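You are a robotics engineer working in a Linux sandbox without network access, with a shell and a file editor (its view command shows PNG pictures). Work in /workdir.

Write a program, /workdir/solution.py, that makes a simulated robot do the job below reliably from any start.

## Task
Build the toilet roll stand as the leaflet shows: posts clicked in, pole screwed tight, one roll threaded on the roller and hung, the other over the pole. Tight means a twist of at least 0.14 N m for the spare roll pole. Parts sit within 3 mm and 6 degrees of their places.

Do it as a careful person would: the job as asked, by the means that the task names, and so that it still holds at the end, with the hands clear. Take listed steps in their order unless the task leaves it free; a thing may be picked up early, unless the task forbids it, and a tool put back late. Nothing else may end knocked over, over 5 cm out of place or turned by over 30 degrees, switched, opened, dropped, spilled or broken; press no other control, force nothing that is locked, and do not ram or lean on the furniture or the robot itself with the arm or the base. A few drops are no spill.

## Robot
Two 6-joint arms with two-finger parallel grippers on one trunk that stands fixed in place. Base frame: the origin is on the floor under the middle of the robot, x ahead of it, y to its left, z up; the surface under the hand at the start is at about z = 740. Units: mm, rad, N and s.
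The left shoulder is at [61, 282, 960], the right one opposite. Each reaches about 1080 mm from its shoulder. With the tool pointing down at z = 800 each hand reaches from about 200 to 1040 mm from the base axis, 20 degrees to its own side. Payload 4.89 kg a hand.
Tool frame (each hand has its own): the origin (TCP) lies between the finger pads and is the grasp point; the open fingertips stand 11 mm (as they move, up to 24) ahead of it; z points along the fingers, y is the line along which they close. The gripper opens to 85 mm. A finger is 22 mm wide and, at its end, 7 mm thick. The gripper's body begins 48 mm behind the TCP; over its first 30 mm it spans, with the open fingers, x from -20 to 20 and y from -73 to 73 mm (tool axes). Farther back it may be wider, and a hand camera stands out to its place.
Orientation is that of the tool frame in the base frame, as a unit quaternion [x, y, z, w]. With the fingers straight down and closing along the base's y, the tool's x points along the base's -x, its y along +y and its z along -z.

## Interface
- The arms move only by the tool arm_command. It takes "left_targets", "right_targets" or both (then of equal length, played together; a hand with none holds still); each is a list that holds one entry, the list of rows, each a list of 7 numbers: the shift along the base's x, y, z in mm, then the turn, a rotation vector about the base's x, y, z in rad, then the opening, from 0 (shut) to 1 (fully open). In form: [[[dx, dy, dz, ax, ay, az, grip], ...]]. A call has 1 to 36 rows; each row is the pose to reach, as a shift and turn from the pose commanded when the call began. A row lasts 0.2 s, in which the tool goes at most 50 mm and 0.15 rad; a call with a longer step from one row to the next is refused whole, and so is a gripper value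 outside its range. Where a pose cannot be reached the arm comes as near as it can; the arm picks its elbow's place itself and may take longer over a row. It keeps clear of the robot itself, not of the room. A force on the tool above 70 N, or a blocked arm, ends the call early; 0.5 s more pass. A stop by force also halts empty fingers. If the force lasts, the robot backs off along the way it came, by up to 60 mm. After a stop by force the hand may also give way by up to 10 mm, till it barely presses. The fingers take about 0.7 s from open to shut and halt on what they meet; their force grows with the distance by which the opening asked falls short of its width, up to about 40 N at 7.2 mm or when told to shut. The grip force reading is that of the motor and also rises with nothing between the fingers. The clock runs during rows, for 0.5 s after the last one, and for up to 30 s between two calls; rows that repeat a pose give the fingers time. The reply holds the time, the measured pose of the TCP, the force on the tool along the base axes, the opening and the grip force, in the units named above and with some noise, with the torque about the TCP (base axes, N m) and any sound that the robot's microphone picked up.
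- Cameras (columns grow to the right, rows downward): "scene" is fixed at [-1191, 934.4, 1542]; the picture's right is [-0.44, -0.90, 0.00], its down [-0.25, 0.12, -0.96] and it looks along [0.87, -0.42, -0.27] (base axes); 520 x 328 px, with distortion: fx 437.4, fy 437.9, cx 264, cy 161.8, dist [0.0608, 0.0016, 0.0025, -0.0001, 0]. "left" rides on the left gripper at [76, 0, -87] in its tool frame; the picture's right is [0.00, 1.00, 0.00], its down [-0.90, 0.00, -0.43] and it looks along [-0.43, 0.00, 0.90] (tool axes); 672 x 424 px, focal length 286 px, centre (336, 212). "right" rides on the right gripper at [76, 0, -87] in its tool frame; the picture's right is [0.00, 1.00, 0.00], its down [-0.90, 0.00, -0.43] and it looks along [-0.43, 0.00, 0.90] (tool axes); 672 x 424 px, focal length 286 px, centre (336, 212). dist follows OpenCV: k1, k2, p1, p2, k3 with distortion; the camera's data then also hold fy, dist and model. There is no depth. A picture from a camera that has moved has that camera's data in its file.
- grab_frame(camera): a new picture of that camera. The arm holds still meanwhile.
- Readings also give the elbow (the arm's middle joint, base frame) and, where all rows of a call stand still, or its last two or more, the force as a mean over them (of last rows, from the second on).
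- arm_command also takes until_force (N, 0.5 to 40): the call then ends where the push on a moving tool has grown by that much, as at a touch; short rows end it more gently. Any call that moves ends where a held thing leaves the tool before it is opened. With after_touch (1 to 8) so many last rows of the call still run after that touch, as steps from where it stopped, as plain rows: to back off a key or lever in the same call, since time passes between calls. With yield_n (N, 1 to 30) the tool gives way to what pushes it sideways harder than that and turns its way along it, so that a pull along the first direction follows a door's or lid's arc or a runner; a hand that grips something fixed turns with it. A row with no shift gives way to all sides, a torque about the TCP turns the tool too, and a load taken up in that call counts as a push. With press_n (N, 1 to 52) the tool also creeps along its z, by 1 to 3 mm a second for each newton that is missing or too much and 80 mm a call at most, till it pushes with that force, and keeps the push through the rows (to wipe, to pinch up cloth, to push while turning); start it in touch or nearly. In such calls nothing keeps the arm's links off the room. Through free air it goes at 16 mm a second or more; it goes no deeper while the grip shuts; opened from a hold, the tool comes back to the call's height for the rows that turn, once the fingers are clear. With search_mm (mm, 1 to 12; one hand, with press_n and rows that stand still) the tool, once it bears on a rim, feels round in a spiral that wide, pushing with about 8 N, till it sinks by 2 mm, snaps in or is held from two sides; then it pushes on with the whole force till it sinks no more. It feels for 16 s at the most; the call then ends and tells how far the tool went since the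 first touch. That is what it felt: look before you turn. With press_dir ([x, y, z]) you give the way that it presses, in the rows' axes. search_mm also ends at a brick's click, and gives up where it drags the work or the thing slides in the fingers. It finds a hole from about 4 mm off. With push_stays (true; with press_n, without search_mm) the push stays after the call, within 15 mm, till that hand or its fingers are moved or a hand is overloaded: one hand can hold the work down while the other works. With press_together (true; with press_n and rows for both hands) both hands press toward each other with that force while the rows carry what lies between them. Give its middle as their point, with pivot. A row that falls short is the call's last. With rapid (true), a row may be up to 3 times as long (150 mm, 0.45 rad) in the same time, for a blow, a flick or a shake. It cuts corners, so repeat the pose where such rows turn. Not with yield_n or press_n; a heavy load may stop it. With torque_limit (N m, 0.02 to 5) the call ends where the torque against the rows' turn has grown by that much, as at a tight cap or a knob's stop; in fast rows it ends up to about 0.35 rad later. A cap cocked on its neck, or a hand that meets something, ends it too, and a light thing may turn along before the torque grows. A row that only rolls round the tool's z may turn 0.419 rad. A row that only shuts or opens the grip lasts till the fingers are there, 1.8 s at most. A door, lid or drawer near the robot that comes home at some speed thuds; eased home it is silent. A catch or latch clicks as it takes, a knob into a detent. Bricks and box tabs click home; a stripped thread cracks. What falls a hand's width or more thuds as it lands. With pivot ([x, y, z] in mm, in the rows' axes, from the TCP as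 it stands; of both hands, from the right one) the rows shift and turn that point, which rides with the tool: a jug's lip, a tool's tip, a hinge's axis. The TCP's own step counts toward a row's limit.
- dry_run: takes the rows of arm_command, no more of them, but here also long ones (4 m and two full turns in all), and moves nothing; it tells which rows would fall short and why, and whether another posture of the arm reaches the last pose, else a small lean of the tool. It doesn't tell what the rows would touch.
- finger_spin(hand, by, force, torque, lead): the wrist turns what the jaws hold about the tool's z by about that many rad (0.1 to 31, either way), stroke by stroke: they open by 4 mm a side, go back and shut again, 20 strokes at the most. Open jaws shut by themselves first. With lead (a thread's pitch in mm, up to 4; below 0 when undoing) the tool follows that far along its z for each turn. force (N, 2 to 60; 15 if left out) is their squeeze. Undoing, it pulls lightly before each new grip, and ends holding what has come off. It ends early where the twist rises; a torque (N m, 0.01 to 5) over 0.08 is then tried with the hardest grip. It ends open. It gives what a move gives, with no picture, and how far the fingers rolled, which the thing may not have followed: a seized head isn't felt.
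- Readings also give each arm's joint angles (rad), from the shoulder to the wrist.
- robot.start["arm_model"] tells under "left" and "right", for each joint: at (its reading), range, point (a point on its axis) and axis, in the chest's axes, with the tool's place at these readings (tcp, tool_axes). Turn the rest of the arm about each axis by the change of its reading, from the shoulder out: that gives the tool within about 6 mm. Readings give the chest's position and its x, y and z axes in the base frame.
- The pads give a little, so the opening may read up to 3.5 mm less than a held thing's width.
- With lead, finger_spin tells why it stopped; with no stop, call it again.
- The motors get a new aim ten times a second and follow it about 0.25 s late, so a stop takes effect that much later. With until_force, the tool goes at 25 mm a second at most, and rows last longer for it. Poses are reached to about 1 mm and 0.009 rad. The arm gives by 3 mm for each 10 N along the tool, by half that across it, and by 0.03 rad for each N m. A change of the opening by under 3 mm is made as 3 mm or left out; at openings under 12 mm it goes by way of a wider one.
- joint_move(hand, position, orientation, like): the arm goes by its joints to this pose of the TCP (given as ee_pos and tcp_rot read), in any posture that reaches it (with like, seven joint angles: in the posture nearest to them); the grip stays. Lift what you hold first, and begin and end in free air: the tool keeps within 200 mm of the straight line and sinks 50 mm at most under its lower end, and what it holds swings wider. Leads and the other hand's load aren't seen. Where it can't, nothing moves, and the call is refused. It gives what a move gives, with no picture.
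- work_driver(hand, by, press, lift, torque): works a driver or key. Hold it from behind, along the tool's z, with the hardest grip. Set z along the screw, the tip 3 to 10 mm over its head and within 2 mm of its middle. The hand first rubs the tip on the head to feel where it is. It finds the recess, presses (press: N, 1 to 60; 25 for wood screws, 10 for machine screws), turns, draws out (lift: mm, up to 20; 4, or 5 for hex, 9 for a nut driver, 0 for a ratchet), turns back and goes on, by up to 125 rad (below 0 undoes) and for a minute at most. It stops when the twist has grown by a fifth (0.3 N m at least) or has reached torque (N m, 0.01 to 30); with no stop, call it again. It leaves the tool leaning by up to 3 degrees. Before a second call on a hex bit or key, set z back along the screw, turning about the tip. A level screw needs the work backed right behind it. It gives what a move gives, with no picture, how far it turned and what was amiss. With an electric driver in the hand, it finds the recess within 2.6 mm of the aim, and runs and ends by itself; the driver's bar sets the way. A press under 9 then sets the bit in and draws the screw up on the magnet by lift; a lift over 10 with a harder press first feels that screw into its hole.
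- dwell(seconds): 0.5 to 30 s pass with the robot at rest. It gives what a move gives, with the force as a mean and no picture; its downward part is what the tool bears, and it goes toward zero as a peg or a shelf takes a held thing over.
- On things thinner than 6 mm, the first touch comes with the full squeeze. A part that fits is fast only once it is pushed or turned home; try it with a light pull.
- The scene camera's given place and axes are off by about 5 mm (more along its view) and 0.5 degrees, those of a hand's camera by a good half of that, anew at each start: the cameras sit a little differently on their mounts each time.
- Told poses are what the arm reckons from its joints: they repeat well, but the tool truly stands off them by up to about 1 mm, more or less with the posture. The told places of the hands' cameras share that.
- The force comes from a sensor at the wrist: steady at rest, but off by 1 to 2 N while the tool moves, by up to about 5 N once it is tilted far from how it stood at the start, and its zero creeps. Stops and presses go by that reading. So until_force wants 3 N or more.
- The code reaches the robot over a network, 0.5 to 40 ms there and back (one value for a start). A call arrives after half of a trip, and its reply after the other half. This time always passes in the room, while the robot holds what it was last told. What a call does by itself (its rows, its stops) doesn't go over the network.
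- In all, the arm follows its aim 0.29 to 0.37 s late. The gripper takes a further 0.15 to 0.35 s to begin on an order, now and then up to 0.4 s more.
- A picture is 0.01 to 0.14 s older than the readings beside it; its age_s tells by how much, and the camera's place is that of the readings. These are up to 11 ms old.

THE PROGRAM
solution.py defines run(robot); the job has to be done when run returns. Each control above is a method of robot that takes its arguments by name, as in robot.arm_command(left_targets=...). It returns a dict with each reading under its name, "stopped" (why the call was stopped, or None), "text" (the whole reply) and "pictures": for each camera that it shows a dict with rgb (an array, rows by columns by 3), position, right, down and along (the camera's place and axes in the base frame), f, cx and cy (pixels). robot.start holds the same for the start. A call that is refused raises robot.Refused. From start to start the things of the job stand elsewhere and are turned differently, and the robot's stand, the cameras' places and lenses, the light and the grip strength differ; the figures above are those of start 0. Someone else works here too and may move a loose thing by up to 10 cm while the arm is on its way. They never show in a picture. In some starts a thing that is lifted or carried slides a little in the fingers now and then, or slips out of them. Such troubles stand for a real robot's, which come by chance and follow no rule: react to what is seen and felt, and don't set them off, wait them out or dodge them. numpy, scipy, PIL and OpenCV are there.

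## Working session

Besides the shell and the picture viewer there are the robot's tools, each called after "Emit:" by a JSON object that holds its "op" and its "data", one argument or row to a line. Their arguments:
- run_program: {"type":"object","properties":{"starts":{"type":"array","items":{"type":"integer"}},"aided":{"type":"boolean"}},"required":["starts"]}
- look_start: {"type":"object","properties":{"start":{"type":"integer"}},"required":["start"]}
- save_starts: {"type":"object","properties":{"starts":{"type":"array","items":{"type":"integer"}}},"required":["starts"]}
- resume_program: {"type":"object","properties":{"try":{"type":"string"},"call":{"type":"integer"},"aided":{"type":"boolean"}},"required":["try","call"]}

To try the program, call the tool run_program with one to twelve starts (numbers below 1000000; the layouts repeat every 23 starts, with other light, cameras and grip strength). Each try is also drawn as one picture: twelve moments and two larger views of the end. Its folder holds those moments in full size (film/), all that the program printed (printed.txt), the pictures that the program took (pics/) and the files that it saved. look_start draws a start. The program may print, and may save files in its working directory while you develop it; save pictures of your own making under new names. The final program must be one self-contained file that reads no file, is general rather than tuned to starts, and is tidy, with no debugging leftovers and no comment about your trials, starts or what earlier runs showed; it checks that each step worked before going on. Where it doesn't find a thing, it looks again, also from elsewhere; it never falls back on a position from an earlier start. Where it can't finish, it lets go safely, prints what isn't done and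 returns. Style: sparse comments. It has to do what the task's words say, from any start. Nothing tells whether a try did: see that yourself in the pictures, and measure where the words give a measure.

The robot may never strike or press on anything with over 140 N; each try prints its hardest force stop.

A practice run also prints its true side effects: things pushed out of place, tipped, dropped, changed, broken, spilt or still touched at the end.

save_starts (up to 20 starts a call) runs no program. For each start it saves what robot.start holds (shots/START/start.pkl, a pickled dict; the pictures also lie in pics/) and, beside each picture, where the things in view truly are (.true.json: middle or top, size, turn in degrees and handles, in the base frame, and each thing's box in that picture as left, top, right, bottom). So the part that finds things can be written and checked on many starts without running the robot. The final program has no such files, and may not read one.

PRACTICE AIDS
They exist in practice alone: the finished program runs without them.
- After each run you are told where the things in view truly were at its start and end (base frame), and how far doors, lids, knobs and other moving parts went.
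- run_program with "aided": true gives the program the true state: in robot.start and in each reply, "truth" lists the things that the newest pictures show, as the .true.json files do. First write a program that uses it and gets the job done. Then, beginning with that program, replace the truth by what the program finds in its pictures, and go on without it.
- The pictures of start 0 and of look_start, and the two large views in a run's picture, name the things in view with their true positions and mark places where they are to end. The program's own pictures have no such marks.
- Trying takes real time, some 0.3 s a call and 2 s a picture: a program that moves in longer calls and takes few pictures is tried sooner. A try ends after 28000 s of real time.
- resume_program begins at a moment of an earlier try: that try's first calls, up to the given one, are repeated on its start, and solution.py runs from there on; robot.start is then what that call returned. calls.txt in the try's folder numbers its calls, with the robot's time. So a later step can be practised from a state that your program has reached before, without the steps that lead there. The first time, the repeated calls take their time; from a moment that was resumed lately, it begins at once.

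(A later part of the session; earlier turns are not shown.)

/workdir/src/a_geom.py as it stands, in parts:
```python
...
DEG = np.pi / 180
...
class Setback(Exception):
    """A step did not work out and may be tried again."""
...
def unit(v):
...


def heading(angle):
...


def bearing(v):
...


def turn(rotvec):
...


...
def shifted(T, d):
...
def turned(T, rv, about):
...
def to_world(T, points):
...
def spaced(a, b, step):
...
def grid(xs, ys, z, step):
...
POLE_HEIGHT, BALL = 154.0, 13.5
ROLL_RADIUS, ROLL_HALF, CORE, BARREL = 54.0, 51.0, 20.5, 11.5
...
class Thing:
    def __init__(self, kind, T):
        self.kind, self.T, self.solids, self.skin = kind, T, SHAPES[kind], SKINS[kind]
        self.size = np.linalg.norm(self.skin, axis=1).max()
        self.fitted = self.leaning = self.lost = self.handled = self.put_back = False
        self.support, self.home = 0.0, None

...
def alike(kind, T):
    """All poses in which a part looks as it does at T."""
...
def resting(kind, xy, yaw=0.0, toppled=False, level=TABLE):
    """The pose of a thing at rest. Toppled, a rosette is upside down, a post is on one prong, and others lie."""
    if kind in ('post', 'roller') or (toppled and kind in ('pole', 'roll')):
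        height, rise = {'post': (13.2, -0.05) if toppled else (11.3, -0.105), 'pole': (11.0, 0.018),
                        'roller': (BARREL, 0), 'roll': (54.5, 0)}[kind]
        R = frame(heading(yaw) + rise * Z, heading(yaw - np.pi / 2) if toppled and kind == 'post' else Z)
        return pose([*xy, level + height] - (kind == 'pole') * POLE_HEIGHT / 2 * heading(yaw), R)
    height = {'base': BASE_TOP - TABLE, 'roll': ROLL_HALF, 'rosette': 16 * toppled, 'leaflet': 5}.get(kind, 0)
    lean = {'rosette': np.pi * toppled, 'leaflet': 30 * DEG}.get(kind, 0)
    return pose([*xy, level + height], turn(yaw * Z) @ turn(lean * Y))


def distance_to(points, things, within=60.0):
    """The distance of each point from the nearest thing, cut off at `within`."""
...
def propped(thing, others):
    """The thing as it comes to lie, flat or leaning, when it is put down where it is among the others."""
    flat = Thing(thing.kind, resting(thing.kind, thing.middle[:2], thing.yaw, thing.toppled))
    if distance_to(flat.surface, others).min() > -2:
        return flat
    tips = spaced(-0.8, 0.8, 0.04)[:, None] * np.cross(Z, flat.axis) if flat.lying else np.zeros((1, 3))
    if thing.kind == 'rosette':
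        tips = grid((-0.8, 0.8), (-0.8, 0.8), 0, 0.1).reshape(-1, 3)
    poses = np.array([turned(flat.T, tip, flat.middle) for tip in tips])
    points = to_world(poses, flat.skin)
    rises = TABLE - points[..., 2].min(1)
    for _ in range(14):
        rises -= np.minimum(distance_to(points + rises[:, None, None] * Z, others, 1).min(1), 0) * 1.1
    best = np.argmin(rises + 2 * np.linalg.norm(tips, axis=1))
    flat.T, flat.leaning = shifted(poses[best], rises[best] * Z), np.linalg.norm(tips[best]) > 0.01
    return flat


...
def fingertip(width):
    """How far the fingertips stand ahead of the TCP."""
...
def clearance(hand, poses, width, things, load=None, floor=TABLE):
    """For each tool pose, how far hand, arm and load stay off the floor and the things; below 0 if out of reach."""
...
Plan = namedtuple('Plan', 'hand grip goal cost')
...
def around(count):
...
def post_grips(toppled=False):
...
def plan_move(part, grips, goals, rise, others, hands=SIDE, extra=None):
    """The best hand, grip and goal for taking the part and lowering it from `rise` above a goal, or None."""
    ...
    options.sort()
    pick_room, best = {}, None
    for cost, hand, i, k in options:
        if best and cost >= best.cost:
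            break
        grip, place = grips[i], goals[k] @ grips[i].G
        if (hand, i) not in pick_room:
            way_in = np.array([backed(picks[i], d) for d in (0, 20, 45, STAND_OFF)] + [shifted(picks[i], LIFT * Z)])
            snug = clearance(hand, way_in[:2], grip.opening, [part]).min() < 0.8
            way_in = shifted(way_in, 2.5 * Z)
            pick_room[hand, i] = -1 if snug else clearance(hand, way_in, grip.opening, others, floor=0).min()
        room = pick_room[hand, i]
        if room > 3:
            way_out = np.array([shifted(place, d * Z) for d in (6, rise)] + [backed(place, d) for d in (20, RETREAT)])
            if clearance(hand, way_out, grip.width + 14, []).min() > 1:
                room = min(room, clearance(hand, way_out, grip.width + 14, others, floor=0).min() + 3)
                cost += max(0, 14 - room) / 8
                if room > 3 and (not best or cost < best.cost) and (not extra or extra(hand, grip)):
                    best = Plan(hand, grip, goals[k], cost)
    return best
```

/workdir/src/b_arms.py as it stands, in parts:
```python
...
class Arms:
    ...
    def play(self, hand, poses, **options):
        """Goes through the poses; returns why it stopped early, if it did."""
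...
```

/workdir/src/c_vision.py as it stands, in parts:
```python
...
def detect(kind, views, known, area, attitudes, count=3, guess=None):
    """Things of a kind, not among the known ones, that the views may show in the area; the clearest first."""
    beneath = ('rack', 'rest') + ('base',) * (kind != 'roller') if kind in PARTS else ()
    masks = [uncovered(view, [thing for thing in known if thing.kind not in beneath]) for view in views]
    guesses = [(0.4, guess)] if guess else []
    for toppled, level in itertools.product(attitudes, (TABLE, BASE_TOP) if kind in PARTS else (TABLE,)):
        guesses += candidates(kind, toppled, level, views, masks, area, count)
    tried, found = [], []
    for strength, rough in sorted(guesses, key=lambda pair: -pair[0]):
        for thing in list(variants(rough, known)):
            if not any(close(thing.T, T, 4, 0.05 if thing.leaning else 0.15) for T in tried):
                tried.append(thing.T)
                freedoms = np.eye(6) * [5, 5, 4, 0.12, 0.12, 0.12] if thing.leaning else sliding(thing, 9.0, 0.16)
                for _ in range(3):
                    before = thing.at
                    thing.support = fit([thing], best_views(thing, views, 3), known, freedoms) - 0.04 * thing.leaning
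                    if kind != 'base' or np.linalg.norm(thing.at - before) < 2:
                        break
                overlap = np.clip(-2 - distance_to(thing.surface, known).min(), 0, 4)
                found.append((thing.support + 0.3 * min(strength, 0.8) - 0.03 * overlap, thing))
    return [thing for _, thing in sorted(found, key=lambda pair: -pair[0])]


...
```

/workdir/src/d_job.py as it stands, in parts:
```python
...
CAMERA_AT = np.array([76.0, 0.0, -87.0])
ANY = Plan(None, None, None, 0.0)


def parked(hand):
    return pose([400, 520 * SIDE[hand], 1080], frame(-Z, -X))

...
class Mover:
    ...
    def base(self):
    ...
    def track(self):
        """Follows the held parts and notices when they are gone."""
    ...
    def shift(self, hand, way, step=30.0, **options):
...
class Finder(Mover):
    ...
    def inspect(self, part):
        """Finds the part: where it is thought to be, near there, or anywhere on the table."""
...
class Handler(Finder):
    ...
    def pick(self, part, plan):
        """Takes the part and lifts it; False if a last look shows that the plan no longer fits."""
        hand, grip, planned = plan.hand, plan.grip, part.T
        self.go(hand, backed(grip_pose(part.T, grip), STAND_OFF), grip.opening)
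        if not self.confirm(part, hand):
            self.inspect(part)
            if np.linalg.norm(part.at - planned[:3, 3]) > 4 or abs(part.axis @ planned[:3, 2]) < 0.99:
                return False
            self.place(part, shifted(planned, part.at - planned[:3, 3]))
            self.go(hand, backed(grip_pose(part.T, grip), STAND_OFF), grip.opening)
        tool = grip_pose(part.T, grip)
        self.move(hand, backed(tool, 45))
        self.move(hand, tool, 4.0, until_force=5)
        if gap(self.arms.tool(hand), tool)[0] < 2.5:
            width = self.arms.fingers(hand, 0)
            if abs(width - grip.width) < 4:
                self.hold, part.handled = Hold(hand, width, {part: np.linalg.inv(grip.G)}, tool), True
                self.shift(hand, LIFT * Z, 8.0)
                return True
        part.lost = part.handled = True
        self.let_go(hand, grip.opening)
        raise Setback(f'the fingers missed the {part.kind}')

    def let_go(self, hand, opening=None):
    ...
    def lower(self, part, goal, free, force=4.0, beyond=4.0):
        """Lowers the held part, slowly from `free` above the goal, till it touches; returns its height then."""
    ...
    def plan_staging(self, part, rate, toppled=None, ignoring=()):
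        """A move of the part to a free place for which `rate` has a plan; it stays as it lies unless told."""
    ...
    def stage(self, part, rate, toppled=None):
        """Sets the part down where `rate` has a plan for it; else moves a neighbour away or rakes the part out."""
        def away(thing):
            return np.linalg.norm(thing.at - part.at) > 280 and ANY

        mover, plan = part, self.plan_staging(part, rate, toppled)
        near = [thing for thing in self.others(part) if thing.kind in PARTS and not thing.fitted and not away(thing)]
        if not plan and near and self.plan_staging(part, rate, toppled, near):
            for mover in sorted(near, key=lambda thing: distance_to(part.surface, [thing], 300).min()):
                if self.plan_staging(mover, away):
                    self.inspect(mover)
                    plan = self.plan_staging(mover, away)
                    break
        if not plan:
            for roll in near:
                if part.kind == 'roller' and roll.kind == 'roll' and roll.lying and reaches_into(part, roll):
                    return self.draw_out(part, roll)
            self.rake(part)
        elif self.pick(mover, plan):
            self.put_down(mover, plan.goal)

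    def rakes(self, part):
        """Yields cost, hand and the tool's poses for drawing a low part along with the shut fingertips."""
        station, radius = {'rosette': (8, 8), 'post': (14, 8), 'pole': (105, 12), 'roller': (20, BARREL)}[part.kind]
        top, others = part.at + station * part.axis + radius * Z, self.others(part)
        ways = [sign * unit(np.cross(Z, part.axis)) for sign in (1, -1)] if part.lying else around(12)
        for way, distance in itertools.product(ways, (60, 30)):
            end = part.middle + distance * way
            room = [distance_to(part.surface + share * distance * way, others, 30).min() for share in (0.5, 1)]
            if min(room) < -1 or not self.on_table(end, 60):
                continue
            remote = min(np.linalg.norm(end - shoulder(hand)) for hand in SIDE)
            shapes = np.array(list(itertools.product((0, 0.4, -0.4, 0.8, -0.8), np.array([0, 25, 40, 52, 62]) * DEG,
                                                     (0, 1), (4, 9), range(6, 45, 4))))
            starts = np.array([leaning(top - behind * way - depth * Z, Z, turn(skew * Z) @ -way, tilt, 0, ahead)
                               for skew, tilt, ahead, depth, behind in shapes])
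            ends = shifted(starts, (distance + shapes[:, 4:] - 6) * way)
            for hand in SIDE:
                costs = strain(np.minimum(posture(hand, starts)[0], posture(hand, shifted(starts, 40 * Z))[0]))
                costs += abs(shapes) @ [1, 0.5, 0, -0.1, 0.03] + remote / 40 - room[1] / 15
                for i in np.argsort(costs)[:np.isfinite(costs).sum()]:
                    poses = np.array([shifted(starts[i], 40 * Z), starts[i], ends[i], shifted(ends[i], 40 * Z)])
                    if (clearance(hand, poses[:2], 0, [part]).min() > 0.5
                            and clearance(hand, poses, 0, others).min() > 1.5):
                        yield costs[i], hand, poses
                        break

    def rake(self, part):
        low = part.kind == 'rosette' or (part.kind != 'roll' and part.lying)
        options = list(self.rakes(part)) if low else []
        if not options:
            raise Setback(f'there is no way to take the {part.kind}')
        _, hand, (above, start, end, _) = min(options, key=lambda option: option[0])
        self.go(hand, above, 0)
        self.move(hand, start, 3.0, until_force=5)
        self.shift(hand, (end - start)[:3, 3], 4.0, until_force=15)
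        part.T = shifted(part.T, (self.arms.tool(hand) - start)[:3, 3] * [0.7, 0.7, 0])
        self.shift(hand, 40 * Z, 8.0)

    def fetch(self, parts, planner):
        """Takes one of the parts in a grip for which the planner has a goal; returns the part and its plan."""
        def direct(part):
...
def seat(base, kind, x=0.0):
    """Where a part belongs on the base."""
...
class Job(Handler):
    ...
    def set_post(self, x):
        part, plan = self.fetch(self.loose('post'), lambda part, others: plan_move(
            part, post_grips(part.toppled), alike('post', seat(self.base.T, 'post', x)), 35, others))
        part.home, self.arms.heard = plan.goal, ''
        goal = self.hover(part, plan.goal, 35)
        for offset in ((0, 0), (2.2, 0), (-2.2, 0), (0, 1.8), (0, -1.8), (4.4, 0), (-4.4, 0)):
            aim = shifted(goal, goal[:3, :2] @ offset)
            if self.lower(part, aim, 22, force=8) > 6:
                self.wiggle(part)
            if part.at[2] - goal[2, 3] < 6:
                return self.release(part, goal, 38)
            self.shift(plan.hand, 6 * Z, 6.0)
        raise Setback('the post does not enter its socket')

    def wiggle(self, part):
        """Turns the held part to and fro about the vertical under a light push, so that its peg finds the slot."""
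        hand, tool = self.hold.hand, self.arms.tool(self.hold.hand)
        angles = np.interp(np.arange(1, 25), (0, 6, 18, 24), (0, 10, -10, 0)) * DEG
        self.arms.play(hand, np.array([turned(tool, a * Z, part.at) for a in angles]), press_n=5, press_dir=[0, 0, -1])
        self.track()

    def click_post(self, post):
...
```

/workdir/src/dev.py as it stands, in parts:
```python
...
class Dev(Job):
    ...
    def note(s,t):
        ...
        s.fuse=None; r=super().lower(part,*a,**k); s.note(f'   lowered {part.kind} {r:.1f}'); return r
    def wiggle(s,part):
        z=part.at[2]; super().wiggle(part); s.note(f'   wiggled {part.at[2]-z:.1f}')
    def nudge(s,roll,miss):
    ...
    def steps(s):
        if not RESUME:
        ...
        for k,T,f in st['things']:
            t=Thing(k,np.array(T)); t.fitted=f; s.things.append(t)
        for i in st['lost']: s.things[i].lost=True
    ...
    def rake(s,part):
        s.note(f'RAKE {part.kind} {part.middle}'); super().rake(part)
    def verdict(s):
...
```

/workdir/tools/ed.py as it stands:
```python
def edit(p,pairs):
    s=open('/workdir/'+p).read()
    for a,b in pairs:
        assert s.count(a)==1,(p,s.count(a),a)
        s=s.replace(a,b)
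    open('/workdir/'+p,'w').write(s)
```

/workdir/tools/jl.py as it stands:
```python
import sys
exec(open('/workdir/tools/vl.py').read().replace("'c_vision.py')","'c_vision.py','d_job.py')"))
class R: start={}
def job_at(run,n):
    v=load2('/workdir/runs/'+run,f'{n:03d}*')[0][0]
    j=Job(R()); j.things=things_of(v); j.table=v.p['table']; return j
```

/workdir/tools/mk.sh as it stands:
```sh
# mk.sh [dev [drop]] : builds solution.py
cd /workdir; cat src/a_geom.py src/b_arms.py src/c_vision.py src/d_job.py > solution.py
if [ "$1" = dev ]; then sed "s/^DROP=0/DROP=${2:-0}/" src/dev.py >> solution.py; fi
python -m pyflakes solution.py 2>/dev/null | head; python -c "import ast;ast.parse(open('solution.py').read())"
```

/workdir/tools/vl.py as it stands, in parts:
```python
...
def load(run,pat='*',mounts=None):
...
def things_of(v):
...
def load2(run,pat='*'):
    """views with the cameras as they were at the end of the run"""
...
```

```bash
cd /workdir && export OMP_NUM_THREADS=1; cat > tools/t32.py <<'EOF'
# in-hand pose error of held posts
exec(open('/workdir/tools/vl.py').read())
import re
for run in sorted(glob.glob('/workdir/runs/03*_start*')):
    L=open(run+'/log.txt').read().split('\n')
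    for f in sorted(glob.glob(run+'/*_held_post.pkl')):
        n=int(f.split('/')[-1][:3]); p=pickle.load(open(f,'rb'))
        if not p['held']: continue
        T=p['things'][p['held'][0]][1]
        if T[2,2]<0.9: continue
        tr=[t for t in p['truth'] if t['name']=='cradle post']; t=min(tr,key=lambda t:np.linalg.norm(T[:3,3]-t['centre']))
        i=next(i for i,l in enumerate(L) if f'#{n} ' in l); pk=next(l for l in L[i::-1] if 'PICK' in l)
        d=(t['centre']-T[:3,3])@T[:3,:3]
        print(run[-8:],n,re.search(r'tilt \S+',pk).group(0),'d',d,'tilt',t['tilt'],'yaw %.0f'%((t['yaw']-bearing(T[:3,0])/DEG+90)%180-90),L[i].split('err')[-1][:18],L[i+1][10:],L[i+2][10:] if 'wig' in L[i+2] else '')
EOF
python tools/t32.py
```

```text
_start88 31 tilt 51/45 d [-0.28 -0.66 -0.66] tilt 0 yaw -0  [ 0.1 -0.4  1. ]  lowered post 1.4 
_start88 39 tilt 51/45 d [-0.56 -0.01 -0.45] tilt 1 yaw -0  [ 0.  -0.3  1. ]  lowered post 1.8 
_start89 28 tilt 44/52 d [-0.1  -0.07 -1.02] tilt 0 yaw -0  [0.4 0.6 1. ] yaw lowered post 1.9 
_start89 41 tilt 51/45 d [ 0.37 -0.05 -1.16] tilt 0 yaw -0  [0.  0.4 1. ] yaw lowered post 2.0 
_start90 34 tilt 51/45 d [ 0.68  0.3  -0.1 ] tilt 0 yaw -0  [-0.5  0.3  1. ]  lowered post 1.4 
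_start90 54 tilt 51/45 d [ 0.5   0.59 -0.28] tilt 1 yaw 1  [-0.1  2.1  1. ]  lowered post 1.2 
_start91 31 tilt 51/45 d [-0.61  0.13 -1.13] tilt 0 yaw -1  [ 0.3 -1.6  1. ]  lowered post 2.6 
_start91 45 tilt 59/37 d [-0.08  0.21 -1.02] tilt 0 yaw -1  [-0.4 -1.3  1. ]  lowered post 2.4 
_start92 35 tilt 44/52 d [ 0.88  0.02 -1.95] tilt 1 yaw -1  [ 1.2 -1.1  1. ]  lowered post 2.7 
_start92 43 tilt 51/45 d [ 0.59 -1.16 -0.46] tilt 0 yaw 1  [ 0.8 -1.1  1. ]  lowered post 1.8 
_start93 28 tilt 51/45 d [ 0.22 -0.12 -0.12] tilt 0 yaw 4  [-0.3 -0.9  1. ]  lowered post 13.5 wiggled -12.6
_start93 36 tilt 51/45 d [ 1.31 -0.38 -1.33] tilt 0 yaw -0  [-0.1 -1.1  1. ]  lowered post 2.4 
_start94 28 tilt 51/45 d [ 0.49 -0.63 -1.31] tilt 1 yaw -3  [ 0.1 -1.4  1. ]  lowered post 2.1 
_start94 236 tilt 51/45 d [ 2.89  0.45 -0.7 ] tilt 4 yaw 86  [ 0.2 -1.7  1. ]  lowered post 16.7 wiggled 0.0
_start94 248 tilt 51/45 d [ 1.88 -0.61 -0.4 ] tilt 0 yaw 0  [ 0.1 -1.5  1. ]  lowered post 1.2 
_start95 28 tilt 51/45 d [ 0.8  -0.26 -1.94] tilt 1 yaw -4  [ 0.9 -0.8  1. ]  lowered post 2.9 
_start95 33 tilt 44/52 d [0.62 0.32 0.27] tilt 0 yaw -0  [ 0.5 -0.5  1. ]  lowered post 0.8 
start100 51 tilt 51/45 d [ 0.49 -0.08 -0.61] tilt 0 yaw -1  [-0.1 -0.9  1. ]  lowered post 2.3 
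start100 59 tilt 51/45 d [ 0.39 -0.18 -1.41] tilt 0 yaw 1  [-0.3 -1.   1. ]  lowered post 2.3 
start101 48 tilt 51/45 d [ 0.75 -0.89  0.04] tilt 0 yaw -0  [-1.2  0.7  1. ]  lowered post 0.8 
start102 35 tilt 51/45 d [ 0.29  0.03 -1.88] tilt 1 yaw -5  [-0.5  0.2  1. ]  lowered post 14.7 wiggled -11.1
start102 40 tilt 44/52 d [-0.36  0.44  0.13] tilt 0 yaw -4  [0.3 1.7 1. ] yaw lowered post 13.0 wiggled -6.5
start103 31 tilt 51/45 d [ 1.1   0.47 -0.85] tilt 1 yaw 0  [0.2 0.9 1. ] yaw lowered post 1.6 
start103 49 tilt 51/45 d [ 1.77  0.61 -0.65] tilt 0 yaw -0  [0.2 1.4 1. ] yaw lowered post 1.7 
_start96 45 tilt 51/45 d [ 0.08  0.32 -0.75] tilt 1 yaw -1  [ 0.8 -0.8  1. ]  lowered post 1.9 
_start96 60 tilt 51/45 d [ 0.26 -0.6  -0.55] tilt 0 yaw -1  [0.1 0.1 1. ] yaw lowered post 1.7 
_start97 28 tilt 51/45 d [ 0.36  0.56 -2.06] tilt 0 yaw -0  [1.2 0.4 1. ] yaw lowered post 2.9 
_start97 43 tilt 51/45 d [-1.43 -0.16  1.36] tilt 0 yaw -1  [-0.9  0.5  1. ]  lowered post -0.3 
_start98 36 tilt 59/37 d [ 0.17 -0.56  0.2 ] tilt 0 yaw 0  [0.3 0.7 1. ] yaw lowered post 1.8 
_start98 44 tilt 51/45 d [-1.14  0.32  0.08] tilt 0 yaw -0  [0.  0.9 1. ] yaw lowered post 0.6 
_start99 36 tilt 51/45 d [ 0.8   0.72 -0.84] tilt 1 yaw -0  [1.1 0.3 1. ] yaw lowered post 2.5 
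_start99 54 tilt 51/45 d [-0.12  0.12 -1.99] tilt 0 yaw -0  [1.4 0.3 1. ] yaw lowered post 2.8 
```

```bash
cd /workdir && cat > /tmp/e6.py <<'EOF'
exec(open('/workdir/tools/ed.py').read())
edit('src/a_geom.py',[
("""    tips = spaced(-0.8, 0.8, 0.04)[:, None] * np.cross(Z, flat.axis) if flat.lying else np.zeros((1, 3))
    if thing.kind == 'rosette':
        tips = grid((-0.8, 0.8), (-0.8, 0.8), 0, 0.1).reshape(-1, 3)
""","""    tips = spaced(-0.8, 0.8, 0.04)[:, None] * np.cross(Z, flat.axis)
    if not flat.lying:
        tips = grid((-8, 8), (-8, 8), 0, 1).reshape(-1, 3) * {'rosette': 0.1, 'roll': 0.05, 'pole': 0}[thing.kind]
"""),
("        self.support, self.home = 0.0, None","        self.support, self.misses, self.home = 0.0, 0, None"),
("""            snug = clearance(hand, way_in[:2], grip.opening, [part]).min() < 0.8
""","""            snug = clearance(hand, way_in[:2], grip.opening, [part]).min() < 0.8
            if grip.twist:
                snug |= distance_to(to_world(picks[i] @ np.linalg.inv(grip.G), part.skin), others).min() < 0
"""),
])
edit('src/c_vision.py',[
("if kind != 'base' or np.linalg.norm(thing.at - before) < 2:","if not (kind == 'base' or thing.leaning) or np.linalg.norm(thing.at - before) < 2:"),
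])
edit('src/d_job.py',[
("""        part.lost = part.handled = True
        self.let_go(hand, grip.opening)
""","""        part.lost, part.handled, part.misses = True, True, part.misses + 1
        self.let_go(hand, grip.opening)
"""),
("""            self.rake(part)
        elif self.pick(mover, plan):""","""            if not self.rake(part):
                raise Setback(f'there is no way to take the {part.kind}')
        elif self.pick(mover, plan):"""),
("""        station, radius = {'rosette': (8, 8), 'post': (14, 8), 'pole': (105, 12), 'roller': (20, BARREL)}[part.kind]
        top, others = part.at + station * part.axis + radius * Z, self.others(part)
        ways = [sign * unit(np.cross(Z, part.axis)) for sign in (1, -1)] if part.lying else around(12)
        for way, distance in itertools.product(ways, (60, 30)):
            end = part.middle + distance * way
""","""        hooks = [(part.at + station * part.axis + radius * Z, heading(part.yaw + np.pi / 2) * way[0] + way[1] * along)
                 for along in [heading(part.yaw)] for station, radius, count in HOOKS[part.kind] for way in around(count)]
        others = self.others(part)
        for (top, way), distance in itertools.product(hooks, (60, 30)):
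            end = part.middle + distance * way
""".replace("""heading(part.yaw + np.pi / 2) * way[0] + way[1] * along)
                 for along in [heading(part.yaw)] for station, radius, count in HOOKS[part.kind] for way in around(count)]""","""turn((part.yaw + np.pi / 2) * Z) @ way)
                 for station, radius, count in HOOKS[part.kind] for way in around(count)]""")),
("(0, 1), (4, 9), range(6, 45, 4))))","(0, 1), (2, 4, 9), range(6, 45, 4))))"),
("costs += abs(shapes) @ [1, 0.5, 0, -0.1, 0.03]","costs += abs(shapes) @ [1, 0.5, 0, -0.2, 0.03]"),
("and clearance(hand, poses, 0, others).min() > 1.5):","and clearance(hand, poses, 0, others).min() > 0.8):"),
("""    def rake(self, part):
        low = part.kind == 'rosette' or (part.kind != 'roll' and part.lying)
        options = list(self.rakes(part)) if low else []
        if not options:
            raise Setback(f'there is no way to take the {part.kind}')
""","""    def rake(self, part):
        \"\"\"Draws a low part into the open; False if there is no way to.\"\"\"
        low = part.kind == 'rosette' or (part.kind != 'roll' and part.lying)
        options, part.misses = list(self.rakes(part)) if low else [], 0
        if not options:
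            return False
"""),
("""[0.7, 0.7, 0])
        self.shift(hand, 40 * Z, 8.0)
""","""[0.7, 0.7, 0])
        self.shift(hand, 40 * Z, 8.0)
        return True
"""),
("""            self.inspect(part)
            plan = direct(part)
            if not plan:
                self.stage(""","""            self.inspect(part)
            if part.misses > 1 and self.rake(part):
                continue
            plan = direct(part)
            if not plan:
                self.stage("""),
("""ANY = Plan(None, None, None, 0.0)
""","""ANY = Plan(None, None, None, 0.0)
# Where fingertips can catch a low part: the place along its axis, its radius there, and in how many directions.
HOOKS = {'rosette': [(8, 8, 12)], 'post': [(14, 8, 2), (-34, 15, 4)], 'pole': [(105, 12, 2), (140, BALL, 2)],
         'roller': [(20, BARREL, 2)]}
"""),
("""            aim = shifted(goal, goal[:3, :2] @ offset)
            if self.lower(part, aim, 22, force=8) > 6:
                self.wiggle(part)
            if part.at[2] - goal[2, 3] < 6:
                return""","""            height = self.lower(part, shifted(goal, goal[:3, :2] @ offset), 22, force=8)
            if height > 5:
                height -= self.wiggle(part, 10 * DEG, 5)
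            if 5 < height < 12.5:
                height -= self.wiggle(part, 5 * DEG, 12)
            if height < 7.5:
                return"""),
('''    def wiggle(self, part):
        """Turns the held part to and fro about the vertical under a light push, so that its peg finds the slot."""
        hand, tool = self.hold.hand, self.arms.tool(self.hold.hand)
        angles = np.interp(np.arange(1, 25), (0, 6, 18, 24), (0, 10, -10, 0)) * DEG
        self.arms.play(hand, np.array([turned(tool, a * Z, part.at) for a in angles]), press_n=5, press_dir=[0, 0, -1])
        self.track()
''','''    def wiggle(self, part, angle, push):
        """Turns the held part to and fro under a push, so that its peg finds the slot; returns how far it sank."""
        hand, tool, at = self.hold.hand, self.arms.tool(self.hold.hand), part.at
        angles = np.interp(np.arange(1, 25), (0, 6, 18, 24), (0, angle, -angle, 0))
        self.arms.play(hand, np.array([turned(tool, a * Z, at) for a in angles]), press_n=push, press_dir=[0, 0, -1])
        self.track()
        return at[2] - part.at[2]
'''),
])
edit('src/dev.py',[
("""    def wiggle(s,part):
        z=part.at[2]; super().wiggle(part); s.note(f'   wiggled {part.at[2]-z:.1f}')""","""    def wiggle(s,part,*a):
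        r=super().wiggle(part,*a); s.note(f'   wiggled {-r:.1f}'); return r"""),
("s.note(f'RAKE {part.kind} {part.middle}'); super().rake(part)","s.note(f'RAKE {part.kind} {part.middle}'); return super().rake(part)"),
])
EOF
python /tmp/e6.py; cat > tools/t33.py <<'EOF'
exec(open('/workdir/tools/jl.py').read())
# tilted roll
run='032_start99'; vs=[load2('/workdir/runs/'+run,f'{n:03d}*')[0][0] for n in (66,67)]; v=vs[-1]
th=things_of(v); part=th[v.p['part']]; others=[t for t in th if t is not part]; spot=part.middle; reach=part.size+125
t0=time.time(); found=detect('roll',vs,others,[(spot[k]-reach,spot[k]+reach) for k in (0,1)],(False,True),2,Thing('roll',part.T))
print([(t['centre'],t['tilt']) for t in v.p['truth'] if 'fresh' in t['name']],time.time()-t0)
for f in found[:4]: print(f.middle,f.axis,f.leaning,round(f.support,2))
j=job_at(run,67); p=j.things[v.p['part']]; p.T=found[0].T; p.leaning=True
print('plan',j.plan_staging(p,lambda m:ANY,True) is not None)
for run,n in (('032_start102',47),('032_start101',56),('032_start101',58),('032_start101',63),('032_start101',73)):
    j=job_at(run,n+1); v=load2('/workdir/runs/'+run,f'{n+1:03d}*')[0][0]; p=j.things[v.p['part']]
    t0=time.time(); pl=j.plan_staging(p,lambda m:ANY); t1=time.time(); o=sorted(j.rakes(p),key=lambda o:o[0])
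    print(run,n,p.at,p.axis,'plan',pl and (pl.hand,round(pl.grip.twist/DEG)),f'{t1-t0:.0f}s rakes',len(o),f'{time.time()-t1:.0f}s')
    for c,h,P in o[:3]: print('   ',round(c,2),h,'tip',P[1,:3,3]+fingertip(0)*P[1,:3,2],'way',P[2,:3,3]-P[1,:3,3],'tilt',round(np.degrees(np.arccos(-P[1,2,2]))))
EOF
export OMP_NUM_THREADS=1; python tools/t33.py
```

```text
[([704.0, -459.0, 801.0], 12), ([889.0, -274.0, 791.0], 0)] 2.881060838699341
[ 703.22 -458.65  800.01] [ 0.14 -0.13  0.98] True 0.69
[ 710.   -463.24  791.  ] [0. 0. 1.] False 0.27
[ 706.82 -464.01  811.  ] [0. 0. 1.] False 0.22
[ 708.79 -459.48  794.04] [-0.98  0.22  0.03] True 0.21
plan True
032_start102 47 [861.67  48.54 753.2 ] [-0.37 -0.93 -0.05] plan None 10s rakes 5 2s
    20.16 left tip [847.44  90.87 760.9 ] way [ 38.96 -15.68   0.  ] tilt 0
    21.88 right tip [884.21 104.56 767.97] way [-15.68 -38.96   0.  ] tilt 40
    22.0 left tip [885.17 106.95 760.9 ] way [-15.68 -38.96   0.  ] tilt 0
032_start101 56 [839.7   -6.15 764.19] [-0.15 -0.95  0.26] plan ('left', 30) 1s rakes 0 0s
032_start101 58 [841.2    2.65 762.77] [ 0.32 -0.92  0.22] plan ('left', 42) 1s rakes 6 1s
    20.59 left tip [838.91  20.87 770.77] way [-19.91  56.6    0.  ] tilt 25
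    20.79 right tip [838.91  20.87 770.77] way [-19.91  56.6    0.  ] tilt 25
    21.52 right tip [825.42  47.51 768.19] way [  9.95 -28.3    0.  ] tilt 40
032_start101 63 [853.38  -2.3  751.3 ] [ 0.33 -0.94 -0.1 ] plan None 20s rakes 7 1s
    21.49 left tip [855.34   0.06 769.52] way [-26.6   75.45   0.  ] tilt 52
    21.79 right tip [858.43   1.54 767.92] way [-26.6   75.45   0.  ] tilt 40
    22.25 right tip [835.43  60.29 765.5 ] way [ 25.27 -71.68   0.  ] tilt 25
032_start101 73 [846.79  -0.55 751.3 ] [ 0.11 -0.99 -0.1 ] plan None 18s rakes 0 0s
```

```bash
cd /workdir && cat tools/res.py; python tools/res.py 032_start102 46 5 6
```

```text
# res.py run view step [end]: dev build that resumes with the state saved at that view; prints the call number of that view
import sys,glob,pickle,subprocess,numpy as np
run,n,step=sys.argv[1],int(sys.argv[2]),int(sys.argv[3]); end=int(sys.argv[4]) if len(sys.argv)>4 else None
p=pickle.load(open(glob.glob(f'/workdir/runs/{run}/{n:03d}*.pkl')[0],'rb'))
import os
st=dict(lost=[i for i,t in enumerate(p['things']) if str(i) in os.environ.get('LOST','').split()],step=step,end=end,table=[[float(x) for x in a] for a in p['table']],cams={h:[np.array(x).tolist() for x in c] for h,c in p['cams'].items()},things=[(k,T.tolist(),bool(f)) for k,T,f in p['things']])
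subprocess.run(['bash','/workdir/tools/mk.sh','dev']+sys.argv[5:6])
s=open('/workdir/solution.py').read().replace('RESUME=None','RESUME='+repr(st)); open('/workdir/solution.py','w').write(s)
print([(i,k,T[:3,3].round().tolist()) for i,(k,T,f) in enumerate(p['things']) if not f])
print([l for l in open(f'/workdir/runs/{run}/calls.txt') if 'grab_frame' in l][n-1])
[(0, 'roll', [719.0, -489.0, 791.0]), (1, 'roll', [882.0, -447.0, 791.0]), (2, 'leaflet', [1022.0, -49.0, 745.0]), (3, 'base', [740.0, -39.0, 760.0]), (4, 'pole', [879.0, 211.0, 760.0]), (5, 'rack', [881.0, 270.0, 740.0]), (9, 'post', [862.0, 48.0, 753.0]), (10, 'roller', [957.0, -264.0, 752.0]), (11, 'rest', [655.0, -330.0, 740.0])]
263 494.7 s grab_frame
```

```bash
cd /workdir && sed -i "s/t=Thing(k,np.array(T)); t.fitted=f; s.things.append(t)/t=Thing(k,np.array(T)); t.fitted=f; t.handled=k=='post'; s.things.append(t)/" src/dev.py && python tools/res.py 032_start102 46 5 6 >/dev/null
```

```text
(no output)
```

Emit:
{"op": "resume_program", "data": {
  "try": "032_start102",
  "call": 263,
  "aided": true
}}

```text
start 102: the program ran to its end; ended at 653 s after 67 calls; force stops 0; side effects: none; picture: runs/033_start102/film.png
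truly, at the start (base frame, mm): stand base middle [740.0, -40.0, 759.0], turned 70.0 degrees; post rosette middle [759.0, 465.0, 748.0], turned 36.0 degrees; post rosette middle [713.0, 205.0, 748.0], turned -54.0 degrees; stand roller middle [957.0, -264.0, 751.0], turned -85.0 degrees; fresh toilet roll middle [718.0, -489.0, 791.0], turned 167.0 degrees; fresh toilet roll middle [881.0, -448.0, 791.0], turned 58.0 degrees; cradle post middle [956.0, -46.0, 751.0], turned -119.0 degrees; cradle post middle [634.0, 259.0, 751.0], turned 81.0 degrees; spare roll pole middle [880.0, 210.0, 837.0], turned -90.0 degrees
truly, at the end (base frame, mm): stand base middle [740.0, -40.0, 759.0], turned 70.0 degrees; post rosette middle [692.0, -170.0, 768.0], turned 139.0 degrees; post rosette middle [739.0, -42.0, 768.0], turned 95.0 degrees; stand roller middle [957.0, -264.0, 751.0], turned -85.0 degrees; fresh toilet roll middle [718.0, -489.0, 791.0], turned 167.0 degrees; fresh toilet roll middle [881.0, -448.0, 791.0], turned 58.0 degrees; cradle post middle [692.0, -170.0, 813.0], turned -111.0 degrees; cradle post middle [739.0, -42.0, 813.0], turned 72.0 degrees; spare roll pole middle [880.0, 210.0, 837.0], turned -90.0 degrees
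The stand is built.
 ros 0.7 ros 0.3 post 1.2/-1 post 0.3/2 pole ? rlr ? hung ? spare ?
```

```bash
cd /workdir && grep -v refit runs/033_start102/log.txt | cut -c1-150; python tools/res.py 032_start101 55 5 6
```

```text
 494.7 == fit_post
 503.5 inspect #2 post [861.   48.2 754.7] ax -0.05 lean True moved 1.7 err [-1.   0.2  0.7] yaw 158.0 tilt 93
 503.5 RAKE post [861.   48.2 754.7]
 547.4 inspect #4 post [880.5  38.5 753.2] ax -0.05 lean False moved 7.3 err [-0.5 -0.5 -0.8] yaw 136.0 tilt 92
 547.4 RAKE post [880.5  38.5 753.2]
 586.2 inspect #6 post [907.4  14.5 751.3] ax -0.10 lean False moved 7.3 err [-0.6  0.5  0.3] yaw -136.0 tilt 96
 586.2 PICK post [907.4  14.5 751.3] right tilt 44/52 tw 0 -> [ 692.5 -168.5  813. ]
 606.8    width 16.0 for 16.0
 623.7    lowered post 1.4
 648.0 == <lambda>
 648.9 == <lambda>
 653.2 END ros 0.7 ros 0.3 post 1.2/-1 post 0.3/2 pole ? rlr ? hung ? spare ?
[(0, 'roll', [875.0, -524.0, 791.0]), (1, 'roll', [944.0, -237.0, 791.0]), (2, 'leaflet', [1043.0, -288.0, 745.0]), (3, 'base', [783.0, -187.0, 760.0]), (4, 'pole', [880.0, 60.0, 760.0]), (5, 'rack', [881.0, 120.0, 740.0]), (9, 'post', [819.0, -2.0, 762.0]), (10, 'roller', [739.0, -534.0, 752.0]), (11, 'rest', [654.0, -480.0, 740.0])]
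274 527.6 s grab_frame
```

Emit:
{"op": "resume_program", "data": {
  "try": "032_start101",
  "call": 274,
  "aided": true
}}

```text
start 101: the program ran to its end; ended at 737 s after 92 calls; force stops 0; side effects: none; picture: runs/034_start101/film.png
truly, at the start (base frame, mm): stand base middle [783.0, -187.0, 759.0], turned -87.0 degrees; post rosette middle [968.0, 5.0, 748.0], turned -30.0 degrees; post rosette middle [655.0, 183.0, 748.0], turned 91.0 degrees; stand roller middle [741.0, -535.0, 751.0], turned 71.0 degrees; fresh toilet roll middle [945.0, -237.0, 791.0], turned -76.0 degrees; fresh toilet roll middle [876.0, -524.0, 791.0], turned 156.0 degrees; cradle post middle [854.0, 233.0, 751.0], turned -110.0 degrees; cradle post middle [631.0, -24.0, 751.0], turned 54.0 degrees; spare roll pole middle [880.0, 60.0, 837.0], turned -90.0 degrees
truly, at the end (base frame, mm): stand base middle [784.0, -187.0, 759.0], turned -88.0 degrees; post rosette middle [778.0, -48.0, 768.0], turned -116.0 degrees; post rosette middle [784.0, -184.0, 768.0], turned -54.0 degrees; stand roller middle [741.0, -535.0, 751.0], turned 71.0 degrees; fresh toilet roll middle [945.0, -237.0, 791.0], turned -76.0 degrees; fresh toilet roll middle [876.0, -524.0, 791.0], turned 156.0 degrees; cradle post middle [778.0, -49.0, 813.0], turned 92.0 degrees; cradle post middle [784.0, -185.0, 813.0], turned -87.0 degrees; spare roll pole middle [880.0, 60.0, 837.0], turned -90.0 degrees
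The stand is built.
 ros 1.1 ros 1.0 post 1.0/-1 post 0.1/0 pole ? rlr ? hung ? spare ?
```

```bash
cd /workdir && grep -v refit runs/034_start101/log.txt | cut -c1-150; python tools/res.py 032_start99 66 7 8
```

```text
 527.6 == fit_post
 535.1 inspect #2 post [815.4  -2.  764.5] ax 0.29 lean True moved 4.2 err [-1.6  0.  -0.5] yaw -6.0 tilt 71
 535.1 RAKE post [815.4  -2.  764.5]
 587.1 inspect #6 post [817.    2.1 764.5] ax 0.32 lean True moved 37.4 err [-1.   0.1  0.5] yaw -6.0 tilt 73
 587.1 RAKE post [817.    2.1 764.5]
 621.9 inspect #8 post [829.4  58.4 753.2] ax -0.05 lean False moved 19.6 err [-1.6 -0.6  0.2] yaw -8.0 tilt 93
 621.9 RAKE post [829.4  58.4 753.2]
 652.9 inspect #10 post [768.9  69.6 753.2] ax -0.05 lean False moved 14.0 err [-2.1 -0.4 -0.8] yaw -26.0 tilt 92
 652.9 RAKE post [768.9  69.6 753.2]
 679.9 inspect #12 post [715.4  97.1 751.3] ax -0.10 lean False moved 15.8 err [-1.6  0.1  0.3] yaw -126.0 tilt 96
 679.9 PICK post [715.4  97.1 751.3] left tilt 51/45 tw 0 -> [776.8 -49.  813. ]
 697.3    width 16.0 for 16.0
 709.1    lowered post 1.9
 732.6 == <lambda>
 733.5 == <lambda>
 737.2 END ros 1.1 ros 1.0 post 1.0/-1 post 0.1/0 pole ? rlr ? hung ? spare ?
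[(0, 'roll', [729.0, -456.0, 791.0]), (1, 'roll', [889.0, -274.0, 791.0]), (2, 'leaflet', [1067.0, -49.0, 745.0]), (3, 'base', [760.0, -63.0, 760.0]), (5, 'rack', [883.0, 220.0, 740.0]), (10, 'roller', [681.0, -189.0, 752.0]), (11, 'rest', [655.0, -380.0, 740.0])]
356 747.7 s grab_frame
```

```bash
cd /workdir && cat > /tmp/t.py <<'EOF'
exec(open('/workdir/tools/jl.py').read())
j=job_at('034_start101',11); p=j.things[9]; p.T=resting('post',(768.9,69.6),j.things[9].yaw,True); print(p.at,p.axis,p.toppled)
goals=alike('post',seat(j.base.T,'post',-138))
for yaw in range(0,360,30):
    m=Thing('post',resting('post',(730,200),yaw*DEG,True)); pl=plan_move(m,post_grips(True),goals,35,j.others(p))
    G=post_grips(True)[0]; print(yaw,pl and (pl.hand,round(pl.cost,1)),clearance('left',np.array([m.T@G.G]),38,[m],floor=0),clearance('left',np.array([m.T@G.G]),38,[]))
EOF
OMP_NUM_THREADS=1 python /tmp/t.py
```

```text
[768.9  69.6 753.2] [-0.44 -0.9  -0.05] True
0 None [-100.] [-100.]
30 None [-100.] [-100.]
60 None [-100.] [-100.]
90 None [-100.] [-100.]
120 None [-100.] [-100.]
150 None [-100.] [-100.]
180 None [-100.] [-100.]
210 None [-100.] [-100.]
240 None [-100.] [-100.]
270 None [-100.] [-100.]
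300 None [-100.] [-100.]
330 None [-100.] [-100.]
```

Emit:
{"op": "resume_program", "data": {
  "try": "032_start99",
  "call": 356,
  "aided": true
}}

```text
start 99: the program ran to its end; ended at 971 s after 133 calls; force stops 0; side effects: none; picture: runs/035_start99/film.png
truly, at the start (base frame, mm): stand base middle [788.0, -62.0, 759.0], turned 0.0 degrees; post rosette middle [615.0, 69.0, 748.0], turned 137.0 degrees; post rosette middle [782.0, 327.0, 748.0], turned 99.0 degrees; stand roller middle [681.0, -189.0, 751.0], turned 4.0 degrees; fresh toilet roll middle [754.0, -368.0, 791.0], turned 90.0 degrees; fresh toilet roll middle [889.0, -274.0, 791.0], turned -96.0 degrees; cradle post middle [705.0, 224.0, 751.0], turned -57.0 degrees; cradle post middle [1067.0, 284.0, 751.0], turned -92.0 degrees; spare roll pole middle [880.0, 160.0, 837.0], turned -90.0 degrees
truly, at the end (base frame, mm): stand base middle [759.0, -63.0, 759.0], turned -1.0 degrees; post rosette middle [757.0, -63.0, 768.0], turned 136.0 degrees; post rosette middle [622.0, -61.0, 768.0], turned 98.0 degrees; stand roller middle [688.0, -63.0, 850.0], turned -1.0 degrees; fresh toilet roll middle [690.0, -64.0, 841.0], turned 89.0 degrees; fresh toilet roll middle [889.0, -274.0, 791.0], turned -96.0 degrees; cradle post middle [757.0, -63.0, 813.0], turned 180.0 degrees; cradle post middle [621.0, -62.0, 813.0], turned 180.0 degrees; spare roll pole middle [859.0, -64.0, 837.0], turned -85.0 degrees
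822 the fingers missed the roller
The stand is built.
 ros 1.1 ros 0.0 post 0.4/1 post 0.0/1 pole 0.0 rlr 1.2 hung 2.0 spare ?
```

```bash
cd /workdir && sed -i "s/heading(yaw - np.pi \/ 2) if toppled and kind == 'post' else Z/heading(yaw + np.pi \/ 2) if toppled and kind == 'post' else Z/" src/a_geom.py && OMP_NUM_THREADS=1 python /tmp/t.py; grep -v refit runs/035_start99/log.txt | cut -c1-150 | head -20; python tools/res.py 031_start94 233 5 6
```

```text
[768.9  69.6 753.2] [-0.44 -0.9  -0.05] True
0 None [-100.] [-100.]
30 ('left', np.float64(1.1)) [11.02] [6.79]
60 ('left', np.float64(0.2)) [11.02] [6.79]
90 ('left', np.float64(0.7)) [11.02] [6.79]
120 ('left', np.float64(0.6)) [11.02] [6.79]
150 ('left', np.float64(1.2)) [11.02] [6.79]
180 ('right', np.float64(1.2)) [-100.] [-100.]
210 ('left', np.float64(0.2)) [11.02] [6.79]
240 ('left', np.float64(0.7)) [11.02] [6.79]
270 ('right', np.float64(0.3)) [11.02] [6.79]
300 ('right', np.float64(1.9)) [11.02] [6.79]
330 None [-100.] [-100.]
 747.7 == fit_hung
 752.2 inspect #2 roll [ 703.3 -458.8  800.2] ax 0.98 lean True moved 27.8 err [-0.7  0.2 -0.8] yaw -165.0 tilt 12
 752.2 PICK roll [ 703.3 -458.8  800.2] right tilt 25/54 tw 0 -> [ 794.6 -520.4  794.5]
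 766.9    width 36.5 for 37.5
 780.6    lowered roll -0.7
 798.1 inspect #5 roll [ 795.6 -518.1  794.5] ax 0.00 lean False moved 2.4 err [ 0.6 -0.1  0.5] yaw 32.0 tilt 90
 807.1 inspect #7 roller [ 680.4 -189.4  751.5] ax 0.00 lean False moved 0.9 err [-0.6 -0.4  0.5] yaw 4.0 tilt 0
 807.1 PICK roller [ 680.4 -189.4  751.5] right tilt 12/12 tw 0 -> [689.6 -61.7 870. ]
 821.9 SETBACK the fingers missed the roller
 838.4 inspect #12 roller [ 771.4 -198.4  751.5] ax 0.00 lean False moved 91.5 err [-0.6  0.6 -0.5] yaw 3.0 tilt 4
 847.2 inspect #14 roll [ 795.3 -518.2  794.5] ax 0.00 lean False moved 0.3 err [ 0.3 -0.2  0.5] yaw 32.0 tilt 90
 857.2 inspect #16 roller [ 770.9 -198.1  751.5] ax 0.00 lean False moved 0.6 err [-1.1  0.9 -0.5] yaw 3.0 tilt 4
 857.2 PICK roller [ 770.9 -198.1  751.5] right tilt 12/12 tw 0 -> [689.6 -61.7 870. ]
 869.8    width 22.7 for 23.0
 901.1    lowered roller 0.4
 929.2 NUDGE [-9.4  0.1 -0. ]
 965.3 == <lambda>
 970.1 == <lambda>
 971.0 END ros 1.1 ros 0.0 post 0.4/1 post 0.0/1 pole 0.0 rlr 1.2 hung 2.0 spare ?
[(0, 'roll', [901.0, -422.0, 791.0]), (1, 'roll', [628.0, -133.0, 791.0]), (2, 'leaflet', [1076.0, -254.0, 745.0]), (3, 'base', [790.0, -151.0, 760.0]), (4, 'pole', [880.0, 109.0, 760.0]), (5, 'rack', [882.0, 169.0, 740.0]), (9, 'post', [732.0, 162.0, 751.0]), (10, 'roller', [780.0, -582.0, 752.0]), (11, 'rest', [655.0, -432.0, 740.0])]
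849 1551.5 s grab_frame
```

Emit:
{"op": "resume_program", "data": {
  "try": "031_start94",
  "call": 849,
  "aided": true
}}

```text
start 94: the program ran to its end; ended at 1768 s after 103 calls; force stops 0; side effects: none; picture: runs/036_start94/film.png
truly, at the start (base frame, mm): stand base middle [790.0, -150.0, 759.0], turned -90.0 degrees; post rosette middle [940.0, -23.0, 748.0], turned -102.0 degrees; post rosette middle [1019.0, 45.0, 748.0], turned 82.0 degrees; stand roller middle [779.0, -579.0, 751.0], turned -132.0 degrees; fresh toilet roll middle [628.0, -132.0, 791.0], turned -39.0 degrees; fresh toilet roll middle [901.0, -420.0, 791.0], turned 113.0 degrees; cradle post middle [643.0, 126.0, 751.0], turned 133.0 degrees; cradle post middle [771.0, 157.0, 751.0], turned -10.0 degrees; spare roll pole middle [880.0, 110.0, 837.0], turned -90.0 degrees
truly, at the end (base frame, mm): stand base middle [790.0, -150.0, 759.0], turned -90.0 degrees; post rosette middle [790.0, -149.0, 768.0], turned 168.0 degrees; post rosette middle [790.0, -13.0, 768.0], turned 80.0 degrees; stand roller middle [779.0, -579.0, 751.0], turned -132.0 degrees; fresh toilet roll middle [628.0, -132.0, 791.0], turned -39.0 degrees; fresh toilet roll middle [901.0, -420.0, 791.0], turned 113.0 degrees; cradle post middle [790.0, -148.0, 813.0], turned 87.0 degrees; cradle post middle [727.0, 159.0, 753.0], turned 149.0 degrees; spare roll pole middle [880.0, 110.0, 837.0], turned -90.0 degrees
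1576 the right arm was stopped in row 6 (right hand): t
1597 the post did not click
1617 the post did not click
1637 the post did not click
1658 the post did not click
1679 the right arm was stopped in row 4 (right hand): t
1700 the post did not click
1721 the right arm was stopped in row 6 (right hand): t
1741 the right arm was stopped in row 5 (right hand): t
1761 the post did not click
Not done: a post and all that follows, as the post did not click.
```

```bash
cd /workdir && cat runs/036_start94/log.txt | cut -c1-150
```

```text
1551.5 == fit_post
1576.1 STOP stopped in row 6 (right hand): the held thing left the tool; the commanded pose is now the measured one
1576.1 SETBACK the right arm was stopped in row 6 (right hand): the held thing left the tool; the commanded pose is now the measured one
1596.7 SETBACK the post did not click
1616.9 SETBACK the post did not click
1637.3 SETBACK the post did not click
1657.8 SETBACK the post did not click
1679.2 STOP stopped in row 4 (right hand): the held thing left the tool; the commanded pose is now the measured one
1679.2 SETBACK the right arm was stopped in row 4 (right hand): the held thing left the tool; the commanded pose is now the measured one
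1700.0 SETBACK the post did not click
1720.9 STOP stopped in row 6 (right hand): the held thing left the tool; the commanded pose is now the measured one
1720.9 SETBACK the right arm was stopped in row 6 (right hand): the held thing left the tool; the commanded pose is now the measured one
1740.7 STOP stopped in row 5 (right hand): the held thing left the tool; the commanded pose is now the measured one
1740.7 SETBACK the right arm was stopped in row 5 (right hand): the held thing left the tool; the commanded pose is now the measured one
1760.8 SETBACK the post did not click
1760.8 == clear_hands
1763.8 == <lambda>
1764.7 == <lambda>
```

```bash
cd /workdir && python tools/res.py 031_start94 233 4 5 | tail -2; grep -c "heard: snap" runs/03[12]*/log.txt | tr '\n' ' '
```

```text
849 1551.5 s grab_frame

runs/031_start88/log.txt:0 runs/031_start89/log.txt:0 runs/031_start90/log.txt:0 runs/031_start91/log.txt:0 runs/031_start92/log.txt:0 runs/031_start93/log.txt:0 runs/031_start94/log.txt:0 runs/031_start95/log.txt:0 runs/032_start100/log.txt:0 runs/032_start101/log.txt:0 runs/032_start102/log.txt:0 runs/032_start103/log.txt:0 runs/032_start96/log.txt:0 runs/032_start97/log.txt:0 runs/032_start98/log.txt:0 runs/032_start99/log.txt:0 
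```

Emit:
{"op": "resume_program", "data": {
  "try": "031_start94",
  "call": 849,
  "aided": true
}}

```text
start 94: the program ran to its end; ended at 1616 s after 35 calls; force stops 0; side effects: none; picture: runs/037_start94/film.png
truly, at the start (base frame, mm): stand base middle [790.0, -150.0, 759.0], turned -90.0 degrees; post rosette middle [940.0, -23.0, 748.0], turned -102.0 degrees; post rosette middle [1019.0, 45.0, 748.0], turned 82.0 degrees; stand roller middle [779.0, -579.0, 751.0], turned -132.0 degrees; fresh toilet roll middle [628.0, -132.0, 791.0], turned -39.0 degrees; fresh toilet roll middle [901.0, -420.0, 791.0], turned 113.0 degrees; cradle post middle [643.0, 126.0, 751.0], turned 133.0 degrees; cradle post middle [771.0, 157.0, 751.0], turned -10.0 degrees; spare roll pole middle [880.0, 110.0, 837.0], turned -90.0 degrees
truly, at the end (base frame, mm): stand base middle [790.0, -150.0, 759.0], turned -90.0 degrees; post rosette middle [790.0, -150.0, 768.0], turned 168.0 degrees; post rosette middle [790.0, -13.0, 768.0], turned 80.0 degrees; stand roller middle [779.0, -579.0, 751.0], turned -132.0 degrees; fresh toilet roll middle [628.0, -132.0, 791.0], turned -39.0 degrees; fresh toilet roll middle [901.0, -420.0, 791.0], turned 113.0 degrees; cradle post middle [790.0, -148.0, 813.0], turned 87.0 degrees; cradle post middle [790.0, -12.0, 813.0], turned -91.0 degrees; spare roll pole middle [880.0, 110.0, 837.0], turned -90.0 degrees
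The stand is built.
 ros 1.0 ros 1.0 post 1.0/0 post 0.0/-3 pole ? rlr ? hung ? spare ?
```

```bash
cd /workdir && cut -c1-150 $(ls -d runs/*_start94 | tail -1)/log.txt
```

```text
1551.5 == fit_post
1555.9 inspect #2 post [726.4 157.1 753.2] ax -0.05 lean False moved 7.7 err [-0.6 -1.9  0.2] yaw 149.0 tilt 93
1555.9 PICK post [726.4 157.1 753.2] left tilt 41/52 tw 0 -> [790.4 -13.4 813. ]
1566.3    refit #3 post x1 0.52 by [ 0.8 -0.9  0. ] err [ 0.2 -2.8  0.2] yaw 149.0 tilt 93
1566.3    refit #3 post x3 0.57 by [ 0.1 -0.2  0. ] err [-0.5 -2.1  0.2] yaw 149.0 tilt 93
1573.9    width 16.0 for 16.0
1582.2    refit #4 base x1 0.69 by [ 0.1 -0.1  0. ] err [ 0.3 -1.6  1. ] yaw -90.0 tilt 0
1588.1    lowered post 2.5
1592.0    refit #5 post x1 0.63 by [ 2.1 -0.1  0. ] err [ 2.4 -1.6 -1. ] yaw -90.0 tilt 0
1611.4 == <lambda>
1615.5 == <lambda>
1616.4 END ros 1.0 ros 1.0 post 1.0/0 post 0.0/-3 pole ? rlr ? hung ? spare ?
```

```bash
cd /workdir; bash tools/mk.sh dev 0.5; grep -n "^DROP\|^RESUME" solution.py; awk 'length>120 {print FILENAME": "FNR}' src/[a-d]_*.py
```

```text
1945:DROP=0.5
1946:RESUME=None
```

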